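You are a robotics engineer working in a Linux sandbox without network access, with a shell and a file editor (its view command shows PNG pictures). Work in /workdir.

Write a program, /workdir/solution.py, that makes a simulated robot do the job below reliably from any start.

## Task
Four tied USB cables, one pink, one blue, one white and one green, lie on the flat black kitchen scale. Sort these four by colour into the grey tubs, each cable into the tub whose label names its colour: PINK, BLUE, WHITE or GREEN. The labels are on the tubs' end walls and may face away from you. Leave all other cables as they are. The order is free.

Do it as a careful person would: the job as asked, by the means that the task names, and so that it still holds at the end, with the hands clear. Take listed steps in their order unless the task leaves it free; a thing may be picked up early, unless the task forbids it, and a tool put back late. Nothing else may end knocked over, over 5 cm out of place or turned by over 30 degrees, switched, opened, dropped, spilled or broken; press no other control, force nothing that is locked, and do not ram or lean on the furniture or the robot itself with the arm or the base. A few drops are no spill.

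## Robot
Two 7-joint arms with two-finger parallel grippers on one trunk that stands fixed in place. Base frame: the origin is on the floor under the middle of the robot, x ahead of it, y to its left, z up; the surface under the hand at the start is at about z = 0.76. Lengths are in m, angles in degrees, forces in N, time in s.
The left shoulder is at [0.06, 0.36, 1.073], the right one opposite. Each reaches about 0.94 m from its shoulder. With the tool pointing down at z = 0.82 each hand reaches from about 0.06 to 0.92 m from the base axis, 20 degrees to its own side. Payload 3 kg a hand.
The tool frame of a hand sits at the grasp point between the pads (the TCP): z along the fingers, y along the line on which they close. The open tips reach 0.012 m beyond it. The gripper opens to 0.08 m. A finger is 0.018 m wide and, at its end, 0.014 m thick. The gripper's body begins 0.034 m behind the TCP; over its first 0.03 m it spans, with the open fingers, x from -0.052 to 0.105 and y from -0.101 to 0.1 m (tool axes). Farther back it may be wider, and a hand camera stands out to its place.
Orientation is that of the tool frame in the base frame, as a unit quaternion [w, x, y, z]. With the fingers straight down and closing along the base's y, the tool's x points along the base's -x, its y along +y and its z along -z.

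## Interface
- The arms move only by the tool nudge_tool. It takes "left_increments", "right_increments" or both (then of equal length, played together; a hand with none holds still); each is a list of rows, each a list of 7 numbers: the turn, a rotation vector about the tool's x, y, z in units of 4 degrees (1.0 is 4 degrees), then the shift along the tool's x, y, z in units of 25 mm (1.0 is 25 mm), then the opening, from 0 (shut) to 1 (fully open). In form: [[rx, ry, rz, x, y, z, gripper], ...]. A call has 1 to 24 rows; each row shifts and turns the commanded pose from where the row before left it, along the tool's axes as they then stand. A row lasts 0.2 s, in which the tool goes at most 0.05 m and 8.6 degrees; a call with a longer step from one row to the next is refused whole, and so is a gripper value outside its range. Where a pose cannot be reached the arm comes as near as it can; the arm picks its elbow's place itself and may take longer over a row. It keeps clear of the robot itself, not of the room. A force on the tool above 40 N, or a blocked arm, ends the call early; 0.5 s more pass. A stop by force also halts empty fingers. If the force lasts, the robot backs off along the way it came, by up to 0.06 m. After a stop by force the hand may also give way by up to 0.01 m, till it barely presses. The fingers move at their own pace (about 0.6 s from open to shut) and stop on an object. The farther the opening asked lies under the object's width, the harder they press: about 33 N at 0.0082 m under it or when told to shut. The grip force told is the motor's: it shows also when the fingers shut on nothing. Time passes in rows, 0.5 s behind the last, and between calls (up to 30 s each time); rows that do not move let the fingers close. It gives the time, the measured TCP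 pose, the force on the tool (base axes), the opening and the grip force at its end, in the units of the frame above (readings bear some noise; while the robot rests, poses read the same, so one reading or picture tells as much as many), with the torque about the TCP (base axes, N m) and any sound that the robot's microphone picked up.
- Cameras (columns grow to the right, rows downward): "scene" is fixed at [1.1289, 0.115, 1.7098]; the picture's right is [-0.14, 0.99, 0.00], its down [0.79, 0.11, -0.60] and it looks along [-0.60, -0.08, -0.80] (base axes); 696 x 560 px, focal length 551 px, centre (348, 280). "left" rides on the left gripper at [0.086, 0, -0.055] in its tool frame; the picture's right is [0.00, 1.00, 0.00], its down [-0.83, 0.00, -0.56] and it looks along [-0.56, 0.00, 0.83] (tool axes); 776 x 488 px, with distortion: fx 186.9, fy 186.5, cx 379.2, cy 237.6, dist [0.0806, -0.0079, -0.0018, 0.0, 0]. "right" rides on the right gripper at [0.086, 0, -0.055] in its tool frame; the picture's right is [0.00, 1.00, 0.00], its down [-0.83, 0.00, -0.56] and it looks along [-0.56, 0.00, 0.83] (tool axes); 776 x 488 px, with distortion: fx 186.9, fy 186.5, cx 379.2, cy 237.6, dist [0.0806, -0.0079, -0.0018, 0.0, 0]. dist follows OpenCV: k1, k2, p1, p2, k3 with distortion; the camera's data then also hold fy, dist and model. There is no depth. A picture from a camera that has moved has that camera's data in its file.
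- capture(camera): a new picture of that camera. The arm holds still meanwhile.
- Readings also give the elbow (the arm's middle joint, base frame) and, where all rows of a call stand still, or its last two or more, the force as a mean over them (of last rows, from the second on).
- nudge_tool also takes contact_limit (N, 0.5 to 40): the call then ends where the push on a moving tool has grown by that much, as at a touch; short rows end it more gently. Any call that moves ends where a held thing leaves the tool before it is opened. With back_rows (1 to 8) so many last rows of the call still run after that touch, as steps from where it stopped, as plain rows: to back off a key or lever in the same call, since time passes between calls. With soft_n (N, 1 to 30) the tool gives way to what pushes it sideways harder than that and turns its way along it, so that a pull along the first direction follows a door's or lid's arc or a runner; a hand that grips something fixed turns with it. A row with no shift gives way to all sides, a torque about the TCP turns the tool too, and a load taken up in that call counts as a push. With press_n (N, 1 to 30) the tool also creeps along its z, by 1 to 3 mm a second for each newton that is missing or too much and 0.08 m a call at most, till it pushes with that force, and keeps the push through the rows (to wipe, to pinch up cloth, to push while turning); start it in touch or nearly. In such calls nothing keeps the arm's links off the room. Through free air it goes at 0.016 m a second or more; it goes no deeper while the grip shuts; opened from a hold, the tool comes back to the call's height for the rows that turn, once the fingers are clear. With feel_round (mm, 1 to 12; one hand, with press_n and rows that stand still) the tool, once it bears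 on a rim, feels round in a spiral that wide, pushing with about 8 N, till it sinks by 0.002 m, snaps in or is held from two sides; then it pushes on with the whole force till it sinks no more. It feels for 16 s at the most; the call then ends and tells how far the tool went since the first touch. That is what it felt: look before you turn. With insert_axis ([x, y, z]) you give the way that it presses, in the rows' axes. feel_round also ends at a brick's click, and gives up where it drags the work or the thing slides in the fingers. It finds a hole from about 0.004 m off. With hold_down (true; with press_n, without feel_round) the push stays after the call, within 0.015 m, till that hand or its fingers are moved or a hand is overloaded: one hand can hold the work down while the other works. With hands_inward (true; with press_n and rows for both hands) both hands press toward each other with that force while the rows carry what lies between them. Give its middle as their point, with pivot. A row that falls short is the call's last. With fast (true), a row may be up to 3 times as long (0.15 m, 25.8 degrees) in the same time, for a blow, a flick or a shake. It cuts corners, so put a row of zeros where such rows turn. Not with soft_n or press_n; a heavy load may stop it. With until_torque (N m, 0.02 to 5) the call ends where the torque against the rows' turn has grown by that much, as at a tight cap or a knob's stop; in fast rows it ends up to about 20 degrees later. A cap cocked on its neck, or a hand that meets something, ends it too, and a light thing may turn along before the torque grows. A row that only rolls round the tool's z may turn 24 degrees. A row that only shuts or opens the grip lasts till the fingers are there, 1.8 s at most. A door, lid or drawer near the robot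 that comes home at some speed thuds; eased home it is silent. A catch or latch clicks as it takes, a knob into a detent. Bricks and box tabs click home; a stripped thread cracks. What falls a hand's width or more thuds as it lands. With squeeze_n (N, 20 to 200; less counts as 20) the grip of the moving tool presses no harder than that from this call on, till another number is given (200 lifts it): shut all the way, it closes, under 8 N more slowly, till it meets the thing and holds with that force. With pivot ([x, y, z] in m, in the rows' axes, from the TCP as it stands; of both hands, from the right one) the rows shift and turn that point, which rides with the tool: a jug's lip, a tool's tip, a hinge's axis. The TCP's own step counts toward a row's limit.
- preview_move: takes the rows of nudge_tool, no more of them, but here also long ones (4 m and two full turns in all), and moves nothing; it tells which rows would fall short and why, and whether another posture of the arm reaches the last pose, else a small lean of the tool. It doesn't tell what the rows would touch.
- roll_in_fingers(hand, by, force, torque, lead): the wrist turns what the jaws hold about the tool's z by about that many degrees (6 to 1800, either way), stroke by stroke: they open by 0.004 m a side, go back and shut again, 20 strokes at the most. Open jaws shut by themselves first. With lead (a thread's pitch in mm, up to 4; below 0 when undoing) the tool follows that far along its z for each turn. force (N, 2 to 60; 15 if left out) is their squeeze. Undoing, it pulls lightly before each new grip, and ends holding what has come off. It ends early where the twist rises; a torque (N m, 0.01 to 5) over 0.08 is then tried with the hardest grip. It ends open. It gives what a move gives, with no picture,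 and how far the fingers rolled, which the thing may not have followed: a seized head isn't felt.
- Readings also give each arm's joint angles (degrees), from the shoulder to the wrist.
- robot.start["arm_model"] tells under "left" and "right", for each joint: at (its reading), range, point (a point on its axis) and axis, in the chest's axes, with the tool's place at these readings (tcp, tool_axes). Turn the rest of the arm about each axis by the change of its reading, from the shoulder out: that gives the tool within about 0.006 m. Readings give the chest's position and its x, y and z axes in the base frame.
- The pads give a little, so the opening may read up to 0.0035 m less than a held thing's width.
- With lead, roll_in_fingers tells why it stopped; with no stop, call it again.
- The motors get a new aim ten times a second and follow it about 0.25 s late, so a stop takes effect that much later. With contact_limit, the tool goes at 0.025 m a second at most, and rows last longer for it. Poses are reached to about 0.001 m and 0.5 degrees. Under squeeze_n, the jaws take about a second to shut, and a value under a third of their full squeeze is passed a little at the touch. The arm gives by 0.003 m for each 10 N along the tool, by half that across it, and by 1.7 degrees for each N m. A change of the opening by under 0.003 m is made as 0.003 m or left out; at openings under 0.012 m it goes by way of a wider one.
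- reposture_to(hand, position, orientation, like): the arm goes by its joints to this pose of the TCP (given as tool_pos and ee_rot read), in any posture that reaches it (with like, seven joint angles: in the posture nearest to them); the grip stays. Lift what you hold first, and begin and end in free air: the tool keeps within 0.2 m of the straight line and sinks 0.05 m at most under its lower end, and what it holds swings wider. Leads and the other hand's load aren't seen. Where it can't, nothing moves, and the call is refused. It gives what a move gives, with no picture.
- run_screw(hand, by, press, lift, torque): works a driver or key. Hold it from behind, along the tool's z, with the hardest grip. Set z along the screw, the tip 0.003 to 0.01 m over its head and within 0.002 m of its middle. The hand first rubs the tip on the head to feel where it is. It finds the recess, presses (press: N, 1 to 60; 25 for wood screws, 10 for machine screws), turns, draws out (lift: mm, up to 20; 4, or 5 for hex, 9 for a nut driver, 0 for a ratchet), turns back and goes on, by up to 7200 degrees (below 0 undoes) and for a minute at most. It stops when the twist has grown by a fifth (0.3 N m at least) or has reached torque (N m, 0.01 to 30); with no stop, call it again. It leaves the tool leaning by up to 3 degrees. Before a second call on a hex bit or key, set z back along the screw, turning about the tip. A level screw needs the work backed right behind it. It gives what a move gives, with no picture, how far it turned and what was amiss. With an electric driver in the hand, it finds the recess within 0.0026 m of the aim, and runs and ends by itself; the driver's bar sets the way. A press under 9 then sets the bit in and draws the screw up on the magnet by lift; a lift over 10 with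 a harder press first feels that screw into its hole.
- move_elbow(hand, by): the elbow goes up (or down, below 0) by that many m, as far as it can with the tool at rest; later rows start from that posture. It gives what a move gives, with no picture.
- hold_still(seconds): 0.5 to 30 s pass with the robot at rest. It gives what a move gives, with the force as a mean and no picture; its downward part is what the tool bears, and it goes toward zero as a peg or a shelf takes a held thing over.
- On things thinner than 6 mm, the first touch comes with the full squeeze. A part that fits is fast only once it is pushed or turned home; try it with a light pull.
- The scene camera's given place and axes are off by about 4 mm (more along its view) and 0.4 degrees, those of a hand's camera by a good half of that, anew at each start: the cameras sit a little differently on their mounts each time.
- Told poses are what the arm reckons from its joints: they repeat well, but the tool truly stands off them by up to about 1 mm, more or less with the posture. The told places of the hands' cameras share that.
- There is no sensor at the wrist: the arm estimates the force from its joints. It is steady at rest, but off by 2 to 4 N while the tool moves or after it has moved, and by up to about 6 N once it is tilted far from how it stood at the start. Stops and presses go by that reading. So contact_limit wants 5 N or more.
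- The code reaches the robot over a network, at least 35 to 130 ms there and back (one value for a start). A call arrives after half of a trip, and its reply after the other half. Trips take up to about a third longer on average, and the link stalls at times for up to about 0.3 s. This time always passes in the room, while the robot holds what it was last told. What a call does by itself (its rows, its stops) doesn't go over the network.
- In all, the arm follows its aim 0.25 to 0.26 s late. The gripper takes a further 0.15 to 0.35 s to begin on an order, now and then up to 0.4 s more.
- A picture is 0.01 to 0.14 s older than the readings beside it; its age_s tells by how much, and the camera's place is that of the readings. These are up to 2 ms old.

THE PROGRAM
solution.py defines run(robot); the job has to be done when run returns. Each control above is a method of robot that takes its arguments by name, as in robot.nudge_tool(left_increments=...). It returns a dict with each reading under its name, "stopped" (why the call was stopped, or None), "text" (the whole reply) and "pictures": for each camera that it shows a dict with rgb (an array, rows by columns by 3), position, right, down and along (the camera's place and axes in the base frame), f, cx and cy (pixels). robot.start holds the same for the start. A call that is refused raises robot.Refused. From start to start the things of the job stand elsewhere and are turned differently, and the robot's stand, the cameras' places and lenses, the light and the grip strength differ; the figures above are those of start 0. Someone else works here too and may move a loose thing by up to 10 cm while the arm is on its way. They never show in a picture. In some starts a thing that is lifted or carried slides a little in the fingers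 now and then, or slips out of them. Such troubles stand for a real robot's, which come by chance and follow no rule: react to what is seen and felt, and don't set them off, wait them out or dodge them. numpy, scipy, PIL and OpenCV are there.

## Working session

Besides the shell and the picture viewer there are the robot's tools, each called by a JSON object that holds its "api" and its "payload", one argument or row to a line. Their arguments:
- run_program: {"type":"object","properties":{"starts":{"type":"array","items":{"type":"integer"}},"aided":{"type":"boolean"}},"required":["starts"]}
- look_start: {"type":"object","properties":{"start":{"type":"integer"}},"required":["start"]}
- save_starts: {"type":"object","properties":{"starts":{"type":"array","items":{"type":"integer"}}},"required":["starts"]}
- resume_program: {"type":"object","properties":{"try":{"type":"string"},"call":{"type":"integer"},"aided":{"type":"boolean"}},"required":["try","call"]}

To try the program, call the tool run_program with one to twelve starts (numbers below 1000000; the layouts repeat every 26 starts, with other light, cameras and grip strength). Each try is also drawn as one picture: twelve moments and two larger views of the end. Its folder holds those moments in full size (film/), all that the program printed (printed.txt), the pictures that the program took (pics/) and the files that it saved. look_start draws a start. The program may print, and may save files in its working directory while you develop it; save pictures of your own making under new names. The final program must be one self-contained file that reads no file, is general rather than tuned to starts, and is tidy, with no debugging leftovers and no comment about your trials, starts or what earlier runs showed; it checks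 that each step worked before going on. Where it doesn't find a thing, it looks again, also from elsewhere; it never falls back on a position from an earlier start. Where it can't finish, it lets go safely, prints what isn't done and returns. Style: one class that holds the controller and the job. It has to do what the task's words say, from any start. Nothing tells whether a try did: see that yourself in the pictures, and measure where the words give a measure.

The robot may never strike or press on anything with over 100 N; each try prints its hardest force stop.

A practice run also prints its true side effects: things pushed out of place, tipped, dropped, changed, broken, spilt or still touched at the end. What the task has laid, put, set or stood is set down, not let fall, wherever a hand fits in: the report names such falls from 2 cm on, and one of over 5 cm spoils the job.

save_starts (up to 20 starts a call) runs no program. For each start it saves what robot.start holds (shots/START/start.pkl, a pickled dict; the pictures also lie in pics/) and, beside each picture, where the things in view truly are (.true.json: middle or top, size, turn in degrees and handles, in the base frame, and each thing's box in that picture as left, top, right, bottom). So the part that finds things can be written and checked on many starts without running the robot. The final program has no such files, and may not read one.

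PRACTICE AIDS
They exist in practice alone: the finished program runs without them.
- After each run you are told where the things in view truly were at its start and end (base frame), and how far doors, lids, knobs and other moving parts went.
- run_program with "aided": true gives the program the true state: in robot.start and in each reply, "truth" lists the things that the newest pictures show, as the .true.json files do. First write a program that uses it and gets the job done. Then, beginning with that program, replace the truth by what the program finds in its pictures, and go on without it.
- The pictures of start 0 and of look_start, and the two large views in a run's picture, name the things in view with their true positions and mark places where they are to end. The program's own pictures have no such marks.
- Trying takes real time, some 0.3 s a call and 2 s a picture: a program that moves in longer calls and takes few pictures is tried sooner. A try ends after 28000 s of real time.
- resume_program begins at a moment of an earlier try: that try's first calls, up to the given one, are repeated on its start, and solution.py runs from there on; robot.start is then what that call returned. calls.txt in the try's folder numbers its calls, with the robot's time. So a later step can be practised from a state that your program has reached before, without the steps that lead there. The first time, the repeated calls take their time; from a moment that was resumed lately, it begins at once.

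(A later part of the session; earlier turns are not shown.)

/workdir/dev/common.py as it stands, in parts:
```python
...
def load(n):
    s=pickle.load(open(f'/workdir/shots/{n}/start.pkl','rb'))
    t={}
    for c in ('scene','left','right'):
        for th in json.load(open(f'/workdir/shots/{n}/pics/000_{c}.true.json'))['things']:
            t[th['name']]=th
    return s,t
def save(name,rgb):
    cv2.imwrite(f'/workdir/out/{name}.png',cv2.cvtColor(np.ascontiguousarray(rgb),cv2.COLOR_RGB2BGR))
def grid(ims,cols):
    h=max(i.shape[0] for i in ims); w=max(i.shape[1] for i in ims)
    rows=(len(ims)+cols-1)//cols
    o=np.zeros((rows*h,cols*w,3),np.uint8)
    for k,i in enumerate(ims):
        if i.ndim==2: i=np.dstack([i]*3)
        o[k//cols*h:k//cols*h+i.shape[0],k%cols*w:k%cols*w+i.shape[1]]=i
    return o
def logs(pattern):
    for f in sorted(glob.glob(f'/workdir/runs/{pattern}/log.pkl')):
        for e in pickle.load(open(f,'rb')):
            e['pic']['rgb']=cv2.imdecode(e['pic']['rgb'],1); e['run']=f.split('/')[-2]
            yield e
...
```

```bash
cd /workdir; ls; ls dev runs; cat dev/vis.py
```

```text
dev
out
pics
runs
shots
solution.py
start0
dev:
D.pkl
common.py
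lab.pkl
rows.pkl
t10.py
t3.py
t4.py
t5.py
t6.py
t7.py
t8.py
t9.py
t_tub.py
t_tub2.py
v0.py
vis.py

runs:
003_start0
004_start1
004_start14
004_start2
004_start3
004_start4
004_start5
004_start7
004_start8
import itertools
from types import SimpleNamespace as Thing

import cv2
import numpy as np
from scipy.optimize import linear_sum_assignment
from scipy.spatial.transform import Rotation

COLOURS = ('pink', 'blue', 'white', 'green')
HANDS = ('left', 'right')
UP = np.array([0.0, 0.0, 1.0])

BENCH = 0.76
TUB_LENGTH, TUB_WIDTH, TUB_HEIGHT = 0.149, 0.104, 0.045
RIM = BENCH + TUB_HEIGHT
CABLE_LENGTH, CABLE_WIDTH, CABLE_HEIGHT = 0.118, 0.038, 0.013
TEXT_WIDTH = 0.057
WORK_MIDDLE, WORK_HALF = (0.66, 0.0), (0.25, 0.62)


def heading(degrees):
    a = np.radians(degrees)
    return np.array([np.cos(a), np.sin(a), 0.0])


def bearing(vector):
    return np.degrees(np.arctan2(vector[1], vector[0]))


def wrap(degrees, period=360):
    return (degrees + period / 2) % period - period / 2


def apart(a, b):
    return float(np.hypot(a[0] - b[0], a[1] - b[1]))


def at_height(point, z):
    return np.array([point[0], point[1], z])


def prepare(picture, reading, camera, holding=False, error=np.zeros(3)):
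    """A picture with what is needed to tell where the hand blocks its view."""
    view = dict(picture, camera=camera, holding=holding)
    view['rgb'] = np.float32(picture['rgb'])
    if camera in HANDS:
        view['tcp'], view['axes'] = tool_pose(reading, camera)
        view['opening'] = reading[camera + '_opening']
        view['position'] = picture['position'] + view['axes'] @ error
    rgb, seen = sample(view, plane(at_height(WORK_MIDDLE, BENCH), WORK_HALF, 0.005))
    grey = log_grey(rgb[seen])
    view['bench'] = np.percentile(grey, 35)
    cast = np.exp(np.median(np.log(rgb[seen] + 12) - grey[:, None], 0))
    view['rgb'] = np.float32((view['rgb'] + 12) / cast - 12).clip(0)
    return view


def tool_pose(reading, hand):
    w, x, y, z = reading[hand + '_ee_rot']
    return np.array(reading[hand + '_tool_pos'], float), Rotation.from_quat([x, y, z, w]).as_matrix()


def project(view, points):
    """Pixel columns and rows of points, and whether the camera can see them."""
    rays = points - view['position']
    depth = rays @ view['along']
    x, y = (rays @ view[axis] / np.maximum(depth, 1e-3) for axis in ('right', 'down'))
    k1, k2, p1, p2, k3 = view.get('dist', np.zeros(5))
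    r2 = np.minimum(x * x + y * y, 6.0)
    gain = 1 + r2 * (k1 + r2 * (k2 + r2 * k3))
    u = view['f'] * (x * gain + 2 * p1 * x * y + p2 * (r2 + 2 * x * x)) + view['cx'] - 0.5
    v = view.get('fy', view['f']) * (y * gain + p1 * (r2 + 2 * y * y) + 2 * p2 * x * y) + view['cy'] - 0.5
    height, width = view['rgb'].shape[:2]
    seen = (depth > 0.01) & (u > 1) & (u < width - 2) & (v > 1) & (v < height - 2)
    if 'tcp' in view:
        seen &= ~behind_hand(view, rays)
    return np.float32(u), np.float32(v), seen


def behind_hand(view, rays):
    """Which rays of a hand camera end on the gripper or on the cable that it holds."""
    eye = (view['position'] - view['tcp']) @ view['axes']
    dx, dy, dz = np.moveaxis(rays @ view['axes'], -1, 0)
    reach = (0.011 - eye[0]) / np.minimum(dx, -1e-6)
    side, depth = np.abs(eye[1] + reach * dy) - view['opening'] / 2, eye[2] + reach * dz
    finger = (depth < 0.013) & (side > -0.003 - 0.1 * view['opening']) & (side < np.interp(depth, (-0.02, -0.003), (0.029, 0.017)))
    hidden = (reach < 1) & (finger | (depth < -0.028))
    if view['holding']:
        reach = (0.004 - eye[2]) / np.maximum(dz, 1e-6)
        hidden |= (reach < 1) & (np.abs(eye[0] + reach * dx) < 0.064) & (np.abs(eye[1] + reach * dy) < 0.023)
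    return hidden


def sample(view, points):
    u, v, seen = project(view, points)
    return cv2.remap(view['rgb'], u, v, cv2.INTER_LINEAR), seen


def plane(centre, half, step):
    """A level grid of points: rows along x, columns along y."""
    nx, ny = (int(round(h / step)) for h in half)
    x, y = np.mgrid[-nx:nx + 1, -ny:ny + 1] * step
    return np.dstack([x, y, np.zeros_like(x)]) + centre


def blur(image, sigma):
    return cv2.GaussianBlur(image, (0, 0), sigma)


def log_grey(rgb):
    return np.log(rgb.mean(-1) + 12)


def erode(mask, radius):
    return cv2.erode(np.uint8(mask), np.ones((2 * radius + 1,) * 2, np.uint8)) > 0


def peaks(score, radius, floor, count):
    """Row and column of the highest local maxima."""
    size = 2 * radius + 1
    rows, cols = np.nonzero((score >= cv2.dilate(score, np.ones((size, size), np.uint8))) & (score > floor))
    best = np.argsort(-score[rows, cols])[:count]
    return list(zip(rows[best], cols[best]))


def shifted(image, dx, dy):
    """The image's values dx rows and dy columns farther on."""
    return cv2.warpAffine(image, np.float32([[1, 0, -dy], [0, 1, -dx]]), image.shape[::-1],
                          borderMode=cv2.BORDER_REPLICATE)


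def match_tubs(view, centre, half, step, yaws, count):
    """The best matches of a tub's outline whose middles lie within half of centre.

    A far wall shows as a drop from the rim to the dark bench, a near wall as an
    edge at the rim and a drop at its foot; inside the rim all is bright.
    """
    margin = int(0.1 / step)
    grid = plane(at_height(centre, RIM), np.add(half, margin * step), step)
    (rim, seen), (foot, foot_seen) = sample(view, grid), sample(view, grid - TUB_HEIGHT * UP)
    seen, foot_seen = erode(seen, 3), erode(foot_seen, 3)
    rim, foot = blur(log_grey(rim), 0.7), blur(log_grey(foot), 1.2)
    dark = np.clip((view['bench'] + 0.35 - rim) / 0.25, 0, 1)
    (rim_x, rim_y), (foot_x, foot_y) = np.gradient(blur(rim, 1.0)), np.gradient(foot)
    eye_x, eye_y = np.float32(np.moveaxis(view['position'][:2] - grid[..., :2], -1, 0))
    rows, cols = seen.shape[0] - 2 * margin, seen.shape[1] - 2 * margin
    scores = []
    for yaw in yaws:
        walls, shown = [], 0
        for turn in (0, 90, 180, 270):
            normal, along = heading(yaw + turn), heading(yaw + turn + 90)
            nx, ny = float(normal[0]), float(normal[1])
            beside = np.maximum(shifted(rim, 2.5 * nx, 2.5 * ny), shifted(rim, -2.5 * nx, -2.5 * ny))
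            ridge = np.clip((rim - beside) / 0.08, 0, 1)
            drop = np.clip(-(nx * rim_x + ny * rim_y) / 0.12, -1, 1)
            foot_drop = np.clip(-(nx * foot_x + ny * foot_y) / 0.08, -1, 1) * foot_seen
            near = 0.5 * (np.maximum(np.abs(drop), ridge) + foot_drop)
            evidence = np.where(nx * eye_x + ny * eye_y > 0, near, np.maximum(drop, ridge - 0.3))
            evidence = (evidence - 0.6 * shifted(dark * seen, -0.022 / step * nx, -0.022 / step * ny)) * seen
            out, span = (TUB_WIDTH, TUB_LENGTH) if turn % 180 else (TUB_LENGTH, TUB_WIDTH)
            total, weight = np.float32(1.2), np.float32(2)
            for t in np.linspace(0.011 - span / 2, span / 2 - 0.011, 20):
                i, j = np.rint((normal * out / 2 + along * t)[:2] / step).astype(int) + margin
                total = total + evidence[i:i + rows, j:j + cols]
                weight = weight + seen[i:i + rows, j:j + cols]
            walls.append(total / weight)
            shown = shown + np.minimum((weight - 2) / 8, 1)
        scores.append(0.75 * np.mean(walls, 0) + 0.25 * np.min(walls, 0) - 0.25 * np.maximum(3 - shown, 0))
    best, turn = np.max(scores, 0), np.argmax(scores, 0)
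    return [Thing(place=grid[i + margin, j + margin], yaw=yaws[turn[i, j]], score=float(best[i, j]))
            for i, j in peaks(best, int(0.04 / step), -9, count)]


def find_tubs(view, centre, half, count):
    """Tubs that the view shows around centre, best first."""
    rough = match_tubs(view, centre, half, 0.003, np.arange(0, 180, 5.0), count)
    tubs = []
    for tub in rough:
        fine = match_tubs(view, tub.place, (0.0075, 0.0075), 0.0015, tub.yaw + np.arange(-4, 4.1), 1)[0]
        tubs.append(Thing(place=fine.place, yaw=fine.yaw, score=(tub.score + fine.score) / 2))
    return sorted(tubs, key=lambda tub: -tub.score)


PAD_FACE, PAD_BACK, PAD_HEEL, PAD_TOE = 0.009, 0.0091, -0.0054, 0.0093


def mount_error(view):
    """How far a hand camera sits off its told place (tool axes), from where its fingers show.

    The edges between the black pads and the grey fingers show against any background.
    """
    t = np.linspace(0.1, 0.9, 9)[:, None]
    grey, black = [], []
    for side in (-1, 1):
        heel = np.array([PAD_FACE, side * (view['opening'] / 2 + PAD_BACK), PAD_HEEL])
        lengthwise, crosswise = heel + t * [0, 0, PAD_TOE - PAD_HEEL], heel - t * [2 * PAD_FACE, 0, 0]
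        for edge, off in ((lengthwise, [0, side * 0.0008, 0]), (crosswise, [0, side * 0.0006, -0.0006])):
            grey.append(edge + off)
            black.append(edge - off)
        tip = heel + [0, 0, PAD_TOE - PAD_HEEL] + t[::2] * [0, side * 0.005, 0]
        grey.append(tip - [0, 0, 0.001])
        black.append(tip + [0, 0, 0.001])
    error, score = np.zeros(3), 0
    for step, n in ((0.001, 10), (0.00025, 5)):
        tries = error + step * (np.indices((2 * n + 1,) * 3).reshape(3, -1).T - n)
        light, dark = (log_grey(sample(view, (np.vstack(points) - tries[:, None]) @ view['axes'].T + view['tcp'])[0])
                       for points in (grey, black))
        scores = np.tanh((light - dark) / 0.7).mean(1)
        error, score = tries[np.argmax(scores)], scores.max()
    return error, score


TINTS = {'pink': (0.27, 0.1), 'blue': (-0.06, 0.22), 'white': (0.02, -0.04), 'green': (-0.36, -0.12)}


def orange(rgb):
    red, green, blue = np.moveaxis(np.log(rgb + 12), -1, 0)
    return np.minimum(red - blue, 1.6 * (red - green) + 0.1)


def find_cables(view, centre, half):
    """Tied cables around centre, each placed as if its tie lay at the height of centre."""
    step, reach = 0.001, 62
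    grid = plane(centre, np.add(half, reach * step), step)
    rgb, seen = sample(view, grid)
    tie = orange(cv2.GaussianBlur(rgb, (0, 0), 0.8)) * seen
    blobs = blur(tie, 2.0) - blur(tie, 7.0)
    cables = []
    for i, j in peaks(blobs[reach:-reach, reach:-reach], 14, 0.09, 40):
        window = np.s_[i:i + 2 * reach + 1, j:j + 2 * reach + 1]
        cable = describe_cable(grid[window], rgb[window], seen[window], tie[window])
        if cable:
            cable.eye = view['position']; cable.blob=blobs[i+reach,j+reach]
            cables.append(cable)
    return cables


def describe_cable(grid, rgb, seen, tie):
    """Place, direction and colour of the cable whose tie lies near the middle of a top view."""
    middle = grid.shape[0] // 2
    near = np.linalg.norm(grid - grid[middle, middle], axis=-1) < 0.02
    weight = np.clip(tie - 0.55 * tie[middle - 2:middle + 3, middle - 2:middle + 3].max(), 0, None)
    parts = cv2.connectedComponents(np.uint8((weight > 0) & near))[1]
    weight = weight * (parts == max(parts[middle - 1:middle + 2, middle - 1:middle + 2].max(), 1))
    if np.count_nonzero(weight) < 12:
        return None
    place = np.tensordot(weight, grid, 2) / weight.sum()
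    offsets = (grid - place)[..., :2]
    spreads, axes = np.linalg.eigh(np.cov(offsets[weight > 0].T, aweights=weight[weight > 0]))
    thick, long = np.sqrt(12 * np.maximum(spreads, 0))
    logs = np.log(rgb + 12)
    grey = log_grey(rgb)
    texture = np.minimum(np.abs(blur(grey, 0.7) - blur(grey, 2.5)), 0.12) / 0.12
    best = None
    for yaw in bearing(axes[:, 0]) + np.arange(-30, 31, 2.0):
        along, across = np.abs(offsets @ heading(yaw)[:2]), np.abs(offsets @ heading(yaw + 90)[:2])
        waist = seen & (along > 0.006) & (along < 0.022) & (across < 0.007)
        notch = seen & (along < 0.014) & (across > 0.015) & (across < 0.024)
        lobes = seen & (along > 0.006) & (along < 0.056) & (across < np.minimum(0.006 + 0.28 * along, 0.017))
        if min(waist.sum(), notch.sum()) < 100:
            continue
        own, ground = logs[waist].mean(0), np.median(logs[notch], 0)
        contrast = np.linalg.norm(own - ground)
        alike = np.clip((logs[lobes] - ground) @ (own - ground) / (contrast ** 2 + 0.1), 0, 1)
        score = alike.mean() + texture[lobes].mean()
        if best is None or score > best.score:
            bright = logs[waist][grey[waist] >= np.median(grey[waist])]
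            red, green, blue = np.median(bright - bright[:, 1:2], 0)
            best = Thing(place=place, yaw=yaw % 180, score=score, tint=(red, blue), thick=thick, long=long,
                         barYaw=bearing(axes[:, 0]), level=bright.mean(), contrast=contrast, tex=texture[lobes].mean(), notch=texture[notch].mean(), peak=tie[weight>0].max())
    if best:
        best.colour = min(TINTS, key=lambda c: np.hypot(*np.subtract(best.tint, TINTS[c])))
    return best


# Bold sans-serif capitals: advance, then the middle lines of the strokes, on a cap height of 69.
LETTERS = {
    'B': (72, [14, 63, 14, 5, 44, 5, 57, 10, 60, 20, 56, 31, 42, 36, 14, 36],
          [14, 63, 43, 63, 54, 59, 56, 50, 52, 40, 42, 36]),
    'E': (67, [56, 63, 14, 63, 14, 6, 58, 6], [14, 35, 53, 35]),
    'G': (78, [65, 53, 55, 62, 40, 64, 22, 58, 12, 44, 12, 28, 19, 12, 39, 5, 54, 8, 64, 14, 64, 31, 46, 31]),
    'H': (72, [14, 0, 14, 69], [58, 0, 58, 69], [14, 35, 58, 35]),
    'I': (28, [14, 0, 14, 69]),
    'K': (72, [14, 0, 14, 69], [61, 69, 16, 24], [35, 38, 63, 0]),
    'L': (61, [14, 69, 14, 6, 53, 6]),
    'N': (72, [13, 0, 13, 69], [15, 66, 57, 3], [59, 0, 59, 69]),
    'P': (67, [14, 0, 14, 63, 42, 63, 52, 59, 56, 47, 52, 35, 41, 30, 14, 30]),
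    'R': (72, [14, 0, 14, 63, 44, 63, 55, 59, 59, 48, 55, 36, 43, 32, 14, 32], [42, 30, 62, 0]),
    'T': (61, [6, 63, 55, 63], [30, 63, 30, 0]),
    'U': (72, [13, 69, 13, 26, 19, 10, 36, 5, 52, 10, 59, 26, 59, 69]),
    'W': (94, [8, 69, 26, 0, 47, 69, 68, 0, 87, 69]),
}


def word_ink(word):
    """The word in ink on a blank strip, cut to its letters."""
    ink, left = np.zeros((70, 400), np.uint8), 10
    for letter in word.upper():
        advance, *strokes = LETTERS[letter]
        lines = [np.int32(np.reshape(stroke, (-1, 2)) * [1, -1] + [left, 69]) for stroke in strokes]
        cv2.polylines(ink, lines, False, 1, 12)
        left += advance
    used = np.flatnonzero(ink.any(0))
    return np.float32(ink[:, used[0]:used[-1] + 1])


def read_wall(view, tub, end, others=()):
    """How well each colour's name fits what is written on the end wall that faces tub.yaw + end."""
    normal, along, step = heading(tub.yaw + end), heading(tub.yaw + end + 90), 0.001
    middle = at_height(tub.place, BENCH + TUB_HEIGHT / 2) + normal * TUB_LENGTH / 2
    if (view['position'] - middle) @ normal < 0.012:
        return None
    down, across = np.mgrid[-21:22, -42:43] * step
    points = middle + across[..., None] * along - down[..., None] * UP
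    u, v, seen = project(view, points)
    if not seen[12:-12, 12:-12].all():
        return None
    span_x, span_y = (1 / np.hypot(np.gradient(u, axis=a), np.gradient(v, axis=a))[21, 42] for a in (1, 0))
    grey = log_grey(sample(view, points)[0])
    ink = cv2.morphologyEx(grey, cv2.MORPH_BLACKHAT, np.ones((1, 13), np.uint8))

    def detail(image):
        return image - cv2.GaussianBlur(image, (0, 0), 4.0, sigmaY=0.01)

    seen_ink = detail(blur(grey, 0.6))
    fits = {}
    for colour in COLOURS:
        word, best = word_ink(colour), 0
        for width, stretch, slant in itertools.product((-2, 0, 2), (0.85, 1, 1.2), (-0.15, 0, 0.15)):
            scale = (TEXT_WIDTH / step + width) / word.shape[1]
            shape = (int(70 * scale * stretch) + 5, 69)
            warp = np.float32([[scale, slant * scale, 0], [0, scale * stretch, 0]])
            warp[:, 2] = (np.array(shape[::-1]) - 1) / 2 - warp[:, :2] @ (np.array(word.shape[::-1]) / 2)
            model = cv2.warpAffine(blur(word, 0.5 / scale), warp, shape[::-1])
            model = detail(cv2.GaussianBlur(-model, (0, 0), np.hypot(0.5, 0.55 * span_x), sigmaY=np.hypot(0.5, 0.55 * span_y)))
            best = max(best, cv2.matchTemplate(seen_ink, model, cv2.TM_CCOEFF_NORMED).max())
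        fits[colour] = float(best)
    return fits, span_x, span_y, seen_ink[12:-12,12:-12].std()
```

```bash
cd /workdir; cat solution.py; cat dev/common.py
```

```text
import numpy as np, pickle, cv2
from scipy.spatial.transform import Rotation as Rot

def down(yaw):
    return Rot.from_euler('z', yaw, degrees=True) * Rot.from_quat([0, 1, 0, 0])
def unit(a): return np.array([np.cos(np.radians(a)), np.sin(np.radians(a)), 0])
RANGE = {'left': (-200, 60), 'right': (-60, 200)}
class J:
    def __init__(s, robot):
        s.r = robot; s.last = robot.start; s.grip = {'left': 1.0, 'right': 1.0}; s.log = []
        s.yaw = {'left': 0., 'right': 0.}
        s.T = {t['name']: t for t in robot.start['truth']}
    def pose(s, h):
        q = s.last[h + '_ee_rot']
        return np.array(s.last[h + '_tool_pos']), Rot.from_quat([q[1], q[2], q[3], q[0]])
    def move(s, h, p, yaw, grip=None, step=0.04, **kw):
        if grip is not None: s.grip[h] = grip
        p = np.array(p, float)
        p0, R0 = s.pose(h)
        x = R0.apply([-1, 0, 0]); y0 = np.degrees(np.arctan2(x[1], x[0])); mid = np.mean(RANGE[h]); y0 = (y0 - mid + 180) % 360 - 180 + mid
        n = max(1, int(np.ceil(max(np.linalg.norm(p - p0) / step, abs(yaw - y0) / 8))))
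        rows = []; Ri = R0
        for i in range(n):
            Rn = down(y0 + (yaw - y0) * (i + 1) / n)
            rows.append([*((Ri.inv() * Rn).as_rotvec(degrees=True) / 4), *(Ri.inv().apply((p - p0) / n) / 0.025), s.grip[h]]); Ri = Rn
        s.yaw[h] = yaw
        for i in range(0, n, 24):
            s.last = s.r.nudge_tool(**{h + '_increments': [[float(x) for x in r] for r in rows[i:i + 24]]}, **kw)
            if s.last['stopped']: break
        p1, R1 = s.pose(h)
        e = np.linalg.norm(p1 - p); a = np.degrees((R1.inv() * down(yaw)).magnitude())
        if (e > 0.003 or a > 1.5 or s.last['stopped']) and not kw:
            print('!!', h, p, round(yaw), 'err', np.round((p1 - p) * 1000, 1), round(a, 2), s.last['stopped'], s.last[h + '_joint angles'], s.last[h + '_opening'], 't', s.last['time_s'], '|', s.last['text'].split('chest axes')[-1][50:])
    def cap(s, c, tag):
        r = s.r.capture(camera=c)
        for t in r['truth']:
            o = s.T.get(t['name'])
            if o and 'tub' in t['name'] and np.linalg.norm(np.subtract(o['centre'], t['centre'])) > 0.003: print('!! moved', t['name'], o['centre'], o['yaw'], t['centre'], t['yaw'], tag, s.last['time_s'])
            if o and ' tied' in t['name'] and tag[1] == t['name'].split()[0] and tag[0] in ('hover', 'near') and np.linalg.norm(np.subtract(o['centre'], t['centre'])) > 0.003: print('!! moved', t['name'], o['centre'], o['yaw'], t['centre'], t['yaw'], t['tilt'], tag, s.last['time_s'])
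            s.T[t['name']] = t
        p = dict(r['pictures'][c]); p['rgb'] = cv2.imencode('.png', p['rgb'])[1]
        s.log.append(dict(tag=tag, cam=c, pic=p, truth=dict(s.T), seen=[t['name'] for t in r['truth']], read={k: v for k, v in s.last.items() if k not in ('pictures', 'truth')}))
    def near_yaw(s, h, a, period=180):
        lo, hi = RANGE[h]
        c = [a + k * period for k in range(-4, 5)]
        return min(c, key=lambda y: 10 * max(lo - y, y - hi, 0) + abs(y - s.yaw[h]))

def run(robot):
    j = J(robot); T = j.T
    try:
        for h, cols in (('left', ('pink', 'blue')), ('right', ('green', 'white'))):
            for col in cols:
                tub = T['tub marked ' + col.upper()]
                a = tub['yaw'] - 90
                yaw = np.clip(j.near_yaw(h, a + 180, 360), *RANGE[h])
                cam = np.array(tub['centre']) + unit(a) * 0.135; cam[2] = 0.905
                j.move(h, cam + 0.086 * unit(yaw) - [0, 0, 0.055], yaw); j.cap(h, ('label', col))
            for col in cols:
                name = col + ' tied USB cable'
                for attempt in range(4):
                    cb = T[name]; c = np.array(cb['centre']); yaw = j.near_yaw(h, cb['yaw'])
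                    j.move(h, [*(c + 0.05 * unit(yaw))[:2], 0.89], yaw, 0.5); j.cap(h, ('hover', col))
                    cb = T[name]; c = np.array(cb['centre']); yaw = j.near_yaw(h, cb['yaw'])
                    j.move(h, [c[0], c[1], 0.835], yaw, 0.5); j.cap(h, ('near', col))
                    if np.linalg.norm(c - T[name]['centre']) > 0.003: continue
                    j.move(h, c + [0, 0, 0.008], yaw, 0.5, contact_limit=8)
                    j.move(h, j.pose(h)[0], yaw, 0.0)
                    o = j.last[h + '_opening']
                    j.move(h, [c[0], c[1], 0.85], yaw)
                    held = lambda: j.last[h + '_opening'] > 0.008 and not j.last['stopped']
                    if held():
                        tub = T['tub marked ' + col.upper()]; tc = tub['centre']; yaw = j.near_yaw(h, tub['yaw'] + 90)
                        j.move(h, [tc[0], tc[1], 0.85], yaw)
                    if held():
                        j.cap(h, ('overtub', col))
                        rel = j.pose(h)[1].inv().apply(np.array(T[name]['centre']) - j.pose(h)[0])
                        if np.linalg.norm(rel - [0, 0, .008]) > 0.003 or T[name]['tilt'] > 3: print('!! slid', col, o, j.last[h + '_opening'], rel.round(4), T[name]['tilt'])
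                        tub = T['tub marked ' + col.upper()]; tc = tub['centre']; yaw = j.near_yaw(h, tub['yaw'] + 90)
                        j.move(h, [tc[0], tc[1], 0.85], yaw)
                    if held(): j.move(h, [tc[0], tc[1], 0.79], yaw)
                    if held():
                        j.move(h, [tc[0], tc[1], 0.774], yaw, contact_limit=6)
                        j.move(h, j.pose(h)[0], yaw, 0.45)
                        j.move(h, [tc[0], tc[1], 0.87], yaw); j.cap(h, ('placed', col))
                        break
                    p = j.pose(h)[0]
                    j.move(h, [p[0], p[1], 0.95], j.yaw[h], 0.5); j.cap(h, ('lost', col)); j.cap('scene', ('lost', col))
                    print('!! lost', col, p, T[name]['centre'], T[name]['yaw'], T[name]['tilt'])
            p = j.pose(h)[0]
            j.move(h, [p[0], p[1], 0.95], j.yaw[h])
            j.move(h, [0.55, 0.3 if h == 'left' else -0.3, 1.03], 0); j.cap(h, ('end', ''))
        j.cap('scene', ('end', ''))
    finally:
        pickle.dump(j.log, open('log.pkl', 'wb'))
import pickle, json, numpy as np, cv2, glob, os
def load(n):
    s=pickle.load(open(f'/workdir/shots/{n}/start.pkl','rb'))
    t={}
    for c in ('scene','left','right'):
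        for th in json.load(open(f'/workdir/shots/{n}/pics/000_{c}.true.json'))['things']:
            t[th['name']]=th
    return s,t
def save(name,rgb):
    cv2.imwrite(f'/workdir/out/{name}.png',cv2.cvtColor(np.ascontiguousarray(rgb),cv2.COLOR_RGB2BGR))
def grid(ims,cols):
    h=max(i.shape[0] for i in ims); w=max(i.shape[1] for i in ims)
    rows=(len(ims)+cols-1)//cols
    o=np.zeros((rows*h,cols*w,3),np.uint8)
    for k,i in enumerate(ims):
        if i.ndim==2: i=np.dstack([i]*3)
        o[k//cols*h:k//cols*h+i.shape[0],k%cols*w:k%cols*w+i.shape[1]]=i
    return o
def logs(pattern):
    for f in sorted(glob.glob(f'/workdir/runs/{pattern}/log.pkl')):
        for e in pickle.load(open(f,'rb')):
            e['pic']['rgb']=cv2.imdecode(e['pic']['rgb'],1); e['run']=f.split('/')[-2]
            yield e
def unit(a): return np.array([np.cos(np.radians(a)), np.sin(np.radians(a)), 0])
def ray_at(eye,p,z): return eye+(p-eye)*(z-eye[2])/(p[2]-eye[2])
```

View /workdir/start0/pics/000_scene.png

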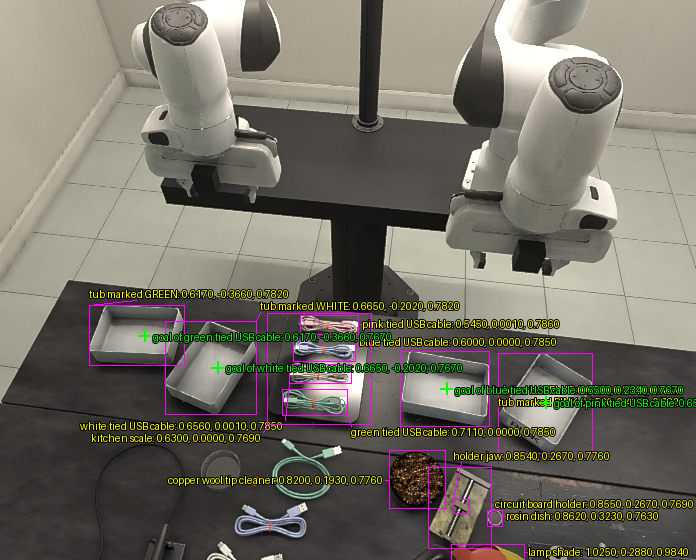

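```bash
cd /workdir; cat dev/t9.py dev/t10.py dev/t8.py; python3 -c "
import sys; sys.path.insert(0,'dev')
from common import *
s,t=load(0)
for k,v in t.items(): print(k, {a:b for a,b in v.items() if a not in ('name','box')})
"; ls runs/004_start1; head -30 runs/004_start1/calls.txt | cut -c1-200
```

```text
from common import *; from vis import *
np.set_printoptions(precision=2,suppress=True,linewidth=200)
rows=pickle.load(open('rows.pkl','rb')); D=pickle.load(open('D.pkl','rb'))
TT={'pink': (0.2, 0.06), 'blue': (-0.04, 0.15), 'white': (0.01, -0.025), 'green': (-0.23, -0.08)}
for r in rows:
    r.colour=min(TT,key=lambda c:np.hypot(*np.subtract(r.tint,TT[c]))); r.td=np.hypot(*np.subtract(r.tint,TT[r.colour])); r.lv=r.level-r.bench
for k in ('start','scene','hover','near','placed'):
    G=[r for r in rows if r.key==k and r.true]; print(k,'lv',np.percentile([r.lv for r in G],[0,5,50]),'td',np.percentile([r.td for r in G],[50,95,100]))
ok=lambda r: r.blob>.14 and r.thick<.0085 and r.long>.009 and r.score>.7 and r.td<.08 and r.lv>.35
print('rejected',[(r.key,r.name,r.true,np.array([r.blob,r.thick*1e3,r.long*1e3,r.score,r.td,r.lv])) for r in rows if r.true and not ok(r)])
B=[r for r in rows if not r.true and ok(r)]; print(len(B))
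for r in B[::max(1,len(B)//25)]: print(r.key,r.name,r.colour,r.place[:2],np.array([r.blob,r.peak,r.thick*1e3,r.long*1e3,r.score,r.td,r.lv]))
bad=[(r.key,r.name) for r in rows if r.key=='near' and r.true and abs(r.dbar)>6]; print(bad)
ims=[]
for e in logs('004*'):
    if (e['tag'][0],e['run'][4:]+e['tag'][1]) in bad:
        x=e['truth'][e['tag'][1]+' tied USB cable']; V=prepare(e['pic'],e['read'],e['cam'],False,D[int(e['run'][9:]),e['cam']])
        im,seen=sample(V,plane(np.add(x['centre'],[0,0,.005]),(.08,.08),.0004)); ims.append(np.uint8(im.clip(0,255)*(.6+.4*seen[...,None])))
save('z',grid(ims,4))
from common import *; from vis import *
np.set_printoptions(precision=1,suppress=True,linewidth=200)
D=pickle.load(open('D.pkl','rb'))
def tri(a,b):
    d=[(x.place-x.eye)/np.linalg.norm(x.place-x.eye) for x in (a,b)]
    t=np.linalg.lstsq(np.array([d[0],-d[1]]).T,b.eye-a.eye,rcond=None)[0]; p,q=a.eye+t[0]*d[0],b.eye+t[1]*d[1]
    return (p+q)/2,np.linalg.norm(p-q)
R={}
for e in logs('004*'):
    k=e['tag'][0]
    if k in('hover','near'):
        x=e['truth'][e['tag'][1]+' tied USB cable']; V=prepare(e['pic'],e['read'],e['cam'],False,D[int(e['run'][9:]),e['cam']])
        f=max(find_cables(V,np.add(x['centre'],[0,0,.005]),(.02,.02)),key=lambda f:f.blob)
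        if k=='hover': h=f
        else:
            p,g=tri(h,f); d=p-x['centre']; R.setdefault(e['tag'][1],[]).append([d@heading(x['yaw'])*1e3,d@heading(x['yaw']+90)*1e3,(p[2]-.778)*1e3,g*1e3])
for c,v in R.items(): print(c,'along,across,height,gap',np.mean(v,0),np.std(v,0),np.array(v)[:,2])
from common import *; from vis import *; import time,sys
D=pickle.load(open('D.pkl','rb')); rows=[]
def ev(name,V,T):
    for c in COLOURS:
        x=T['tub marked '+c.upper()]
        if V['camera']!='scene' and apart(x['centre'],V['position'])>.45: continue
        tub=Thing(place=np.array(x['centre']),yaw=x['yaw']-90)
        if V['camera']=='scene':
            f=find_tubs(V,x['centre'],(.021,.021),1)[0]; tub=Thing(place=f.place,yaw=tub.yaw+wrap(f.yaw-tub.yaw,180))
        for end in (0,180):
            r=read_wall(V,tub,end)
            if r:
                o=sorted(r[0],key=r[0].get)[::-1]; rows.append((name,V['camera'],c,end,o[0],r[0][o[0]],r[0][o[0]]-r[0][o[1]],*r[1:]))
for n in range(26):
    s,t=load(n)
    for c in ('scene',)+HANDS: ev(f's{n}',prepare(s['pictures'][c],s,c,False,D.get((n,c),0*UP)),t)
for e in logs('004*'):
    n=int(e['run'].split('start')[1])
    if e['tag'][0] in('label','hover','end') and e['cam']!='scene': ev(e['tag'][0]+e['tag'][1]+str(n),prepare(e['pic'],e['read'],e['cam'],False,D[n,e['cam']]),e['truth'])
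pickle.dump(rows,open('lab.pkl','wb'))
im=np.full((700,1500,3),255,np.uint8)
for r in rows:
    col=(150,150,150) if r[3] else ((0,160,0) if r[2]==r[4] else (255,0,0))
    cv2.circle(im,(int(r[5]*700),int(690-r[6]*1000)),3 if r[1]!='scene' else 5,col,1)
    cv2.circle(im,(int(750+r[5]*700),int(690-min(r[8],13)*50)),3 if r[1]!='scene' else 5,col,1)
for k in range(11): cv2.putText(im,str(k/10),(k*70,699),0,.4,(0,0,0));cv2.putText(im,str(k/10),(750+k*70,699),0,.4,(0,0,0)); cv2.putText(im,str(k/10),(0,690-k*100),0,.4,(0,0,0));cv2.putText(im,str(k),(750,690-k*50),0,.4,(0,0,0))
save('z',im)
f=lambda r:[round(float(x),2) if not isinstance(x,str) else x for x in r]
print('close',sorted([f(r) for r in rows if r[0].startswith('label'+r[2]) and r[3]==0],key=lambda r:r[5])[:5])
print('wrong',sorted([f(r) for r in rows if r[3] or r[2]!=r[4]],key=lambda r:-r[5])[:8])
pink tied USB cable {'centre': [0.545, 0.001, 0.786], 'size': [0.117, 0.038, 0.013], 'yaw': -90.0, 'tilt': 1, 'foot_top_z': [0.778, 0.794]}
tub marked PINK {'centre': [0.652, 0.415, 0.782], 'size': [0.105, 0.15, 0.045], 'yaw': 59.0, 'tilt': 0, 'foot_top_z': [0.76, 0.805]}
blue tied USB cable {'centre': [0.6, 0.0, 0.785], 'size': [0.118, 0.037, 0.013], 'yaw': -90.0, 'tilt': 0, 'foot_top_z': [0.778, 0.791]}
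tub marked BLUE {'centre': [0.65, 0.234, 0.782], 'size': [0.105, 0.15, 0.045], 'yaw': 176.0, 'tilt': 0, 'foot_top_z': [0.76, 0.805]}
white tied USB cable {'centre': [0.656, 0.001, 0.785], 'size': [0.116, 0.038, 0.013], 'yaw': -90.0, 'tilt': 0, 'foot_top_z': [0.778, 0.791]}
tub marked WHITE {'centre': [0.665, -0.202, 0.782], 'size': [0.105, 0.15, 0.045], 'yaw': -106.0, 'tilt': 0, 'foot_top_z': [0.76, 0.805]}
green tied USB cable {'centre': [0.711, 0.0, 0.785], 'size': [0.118, 0.04, 0.013], 'yaw': -90.0, 'tilt': 0, 'foot_top_z': [0.778, 0.791]}
tub marked GREEN {'centre': [0.617, -0.366, 0.782], 'size': [0.105, 0.15, 0.045], 'yaw': 5.0, 'tilt': 0, 'foot_top_z': [0.76, 0.805]}
kitchen scale tare button {'centre': [0.544, -0.055, 0.779], 'handles': [[0.544, -0.055, 0.781]], 'moves': 'slides', 'axis': [0.0, 0.0, -1.0], 'now': -0.0, 'shut_open': [0.0, 0.002]}
kitchen scale {'centre': [0.63, 0.0, 0.769], 'size': [0.17, 0.22, 0.018], 'yaw': -90.0, 'tilt': 0, 'foot_top_z': [0.76, 0.778]}
copper wool tip cleaner {'centre': [0.82, 0.193, 0.776], 'size': [0.094, 0.094, 0.032], 'yaw': -90.0, 'tilt': 0, 'foot_top_z': [0.76, 0.792]}
holder jaw {'centre': [0.854, 0.267, 0.776], 'handles': [[0.854, 0.267, 0.78]], 'moves': 'slides', 'axis': [0.92, -0.38, 0.0], 'now': -0.0, 'shut_open': [0.0, 0.03]}
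circuit board holder {'centre': [0.855, 0.267, 0.769], 'size': [0.062, 0.115, 0.018], 'yaw': -112.0, 'tilt': 0, 'foot_top_z': [0.76, 0.778]}
lamp shade {'centre': [1.025, 0.288, 0.984], 'handles': [[1.081, 0.275, 0.976]], 'moves': 'turns', 'axis': [0.92, -0.4, 0.0], 'pivot': [0.993, 0.218, 1.033], 'now': -0.0, 'shut_open': [-25.0, 35.0]}
rosin dish {'centre': [0.862, 0.323, 0.763], 'size': [0.024, 0.024, 0.006], 'yaw': -90.0, 'tilt': 0, 'foot_top_z': [0.76, 0.766]}
calls.txt
film
film.png
log.pkl
pics
printed.txt
solution.py
1 2.3 s nudge_tool
2 2.4 s capture
3 4.0 s nudge_tool
4 4.0 s capture
5 8.4 s nudge_tool
6 8.5 s capture
7 9.5 s nudge_tool
8 9.6 s capture
9 11.8 s nudge_tool
10 13.1 s nudge_tool
11 14.1 s nudge_tool
12 16.6 s nudge_tool
13 16.7 s capture
14 17.5 s nudge_tool
15 18.6 s nudge_tool
16 20.1 s nudge_tool
17 21.4 s nudge_tool
18 22.6 s nudge_tool
19 22.6 s capture
20 25.4 s nudge_tool
21 25.5 s capture
22 26.6 s nudge_tool
23 26.6 s capture
24 28.9 s nudge_tool
25 30.2 s nudge_tool
26 31.1 s nudge_tool
27 32.7 s nudge_tool
28 32.8 s capture
29 33.6 s nudge_tool
30 34.6 s nudge_tool
```

```bash
cd /workdir; grep -h '!!' runs/004*/printed.txt | cut -c1-260; cd dev; cat > t11.py <<'E'
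from common import *
ims=[]
for e in logs('004_start3'):
    if e['tag'][1]=='blue' and e['tag'][0] in('hover','near','overtub','placed'): ims.append(e['pic']['rgb'])
save('z',grid(ims,2))
E
python3 t11.py
```

```text
!! slid pink 0.0192 0.0184 [ 0.0021 -0.0027  0.007 ] 1
!! slid green 0.0192 0.0188 [-0.0003  0.0012  0.0147] 0
!! slid blue 0.0183 0.0183 [ 0.0004 -0.0033  0.0082] 0
!! moved tub marked GREEN [0.636, -0.342, 0.782] -104.0 [0.59, -0.383, 0.782] -102.0 ('label', 'green') 59.1
!! moved tub marked GREEN [0.59, -0.383, 0.782] -102.0 [0.574, -0.397, 0.782] -102.0 ('label', 'white') 60.6
!! slid pink 0.0186 0.0186 [ 0.0018 -0.0027  0.0072] 1
!! slid blue 0.0182 0.0179 [ 0.0009 -0.0034  0.0136] 0
!! slid pink 0.0186 0.0182 [-0.0011  0.0027  0.0104] 0
!! slid green 0.019 0.019 [-0.0005  0.0015  0.0109] 0
!! right [0.761 0.05  0.89 ] 90 err [-3.8 -1.5  1.3] 0.61 None [26.3, 72.6, 13.4, 29.0, -12.7, 78.7, -57.5] 0.04 t 49.0 | 0]]
!! moved tub marked PINK [0.644, 0.308, 0.782] 46.0 [0.631, 0.389, 0.782] 47.0 ('label', 'pink') 6.2
!! left [ 0.545 -0.049  0.89 ] -90 err [ 2.5 10.7 -2.8] 4.22 None [38.4, 27.3, 0.8, 109.1, -0.3, 43.8, -46.5] 0.04 t 15.5 | 0.0, 1.0]]
!! slid pink 0.0192 0.0185 [ 0.0019 -0.0027  0.0076] 1
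!! slid blue 0.0185 0.0182 [ 0.0015 -0.0024  0.0119] 0
!! slid green 0.0192 0.019 [0.     0.0016 0.0136] 1
!! right [0.656 0.051 0.89 ] 90 err [ 1.4 -1.1  3. ] 0.41 None [33.7, 42.4, 0.9, 82.3, -0.5, 55.4, -55.0] 0.04 t 82.1 | 0, -0.0002, 1.0]]
```

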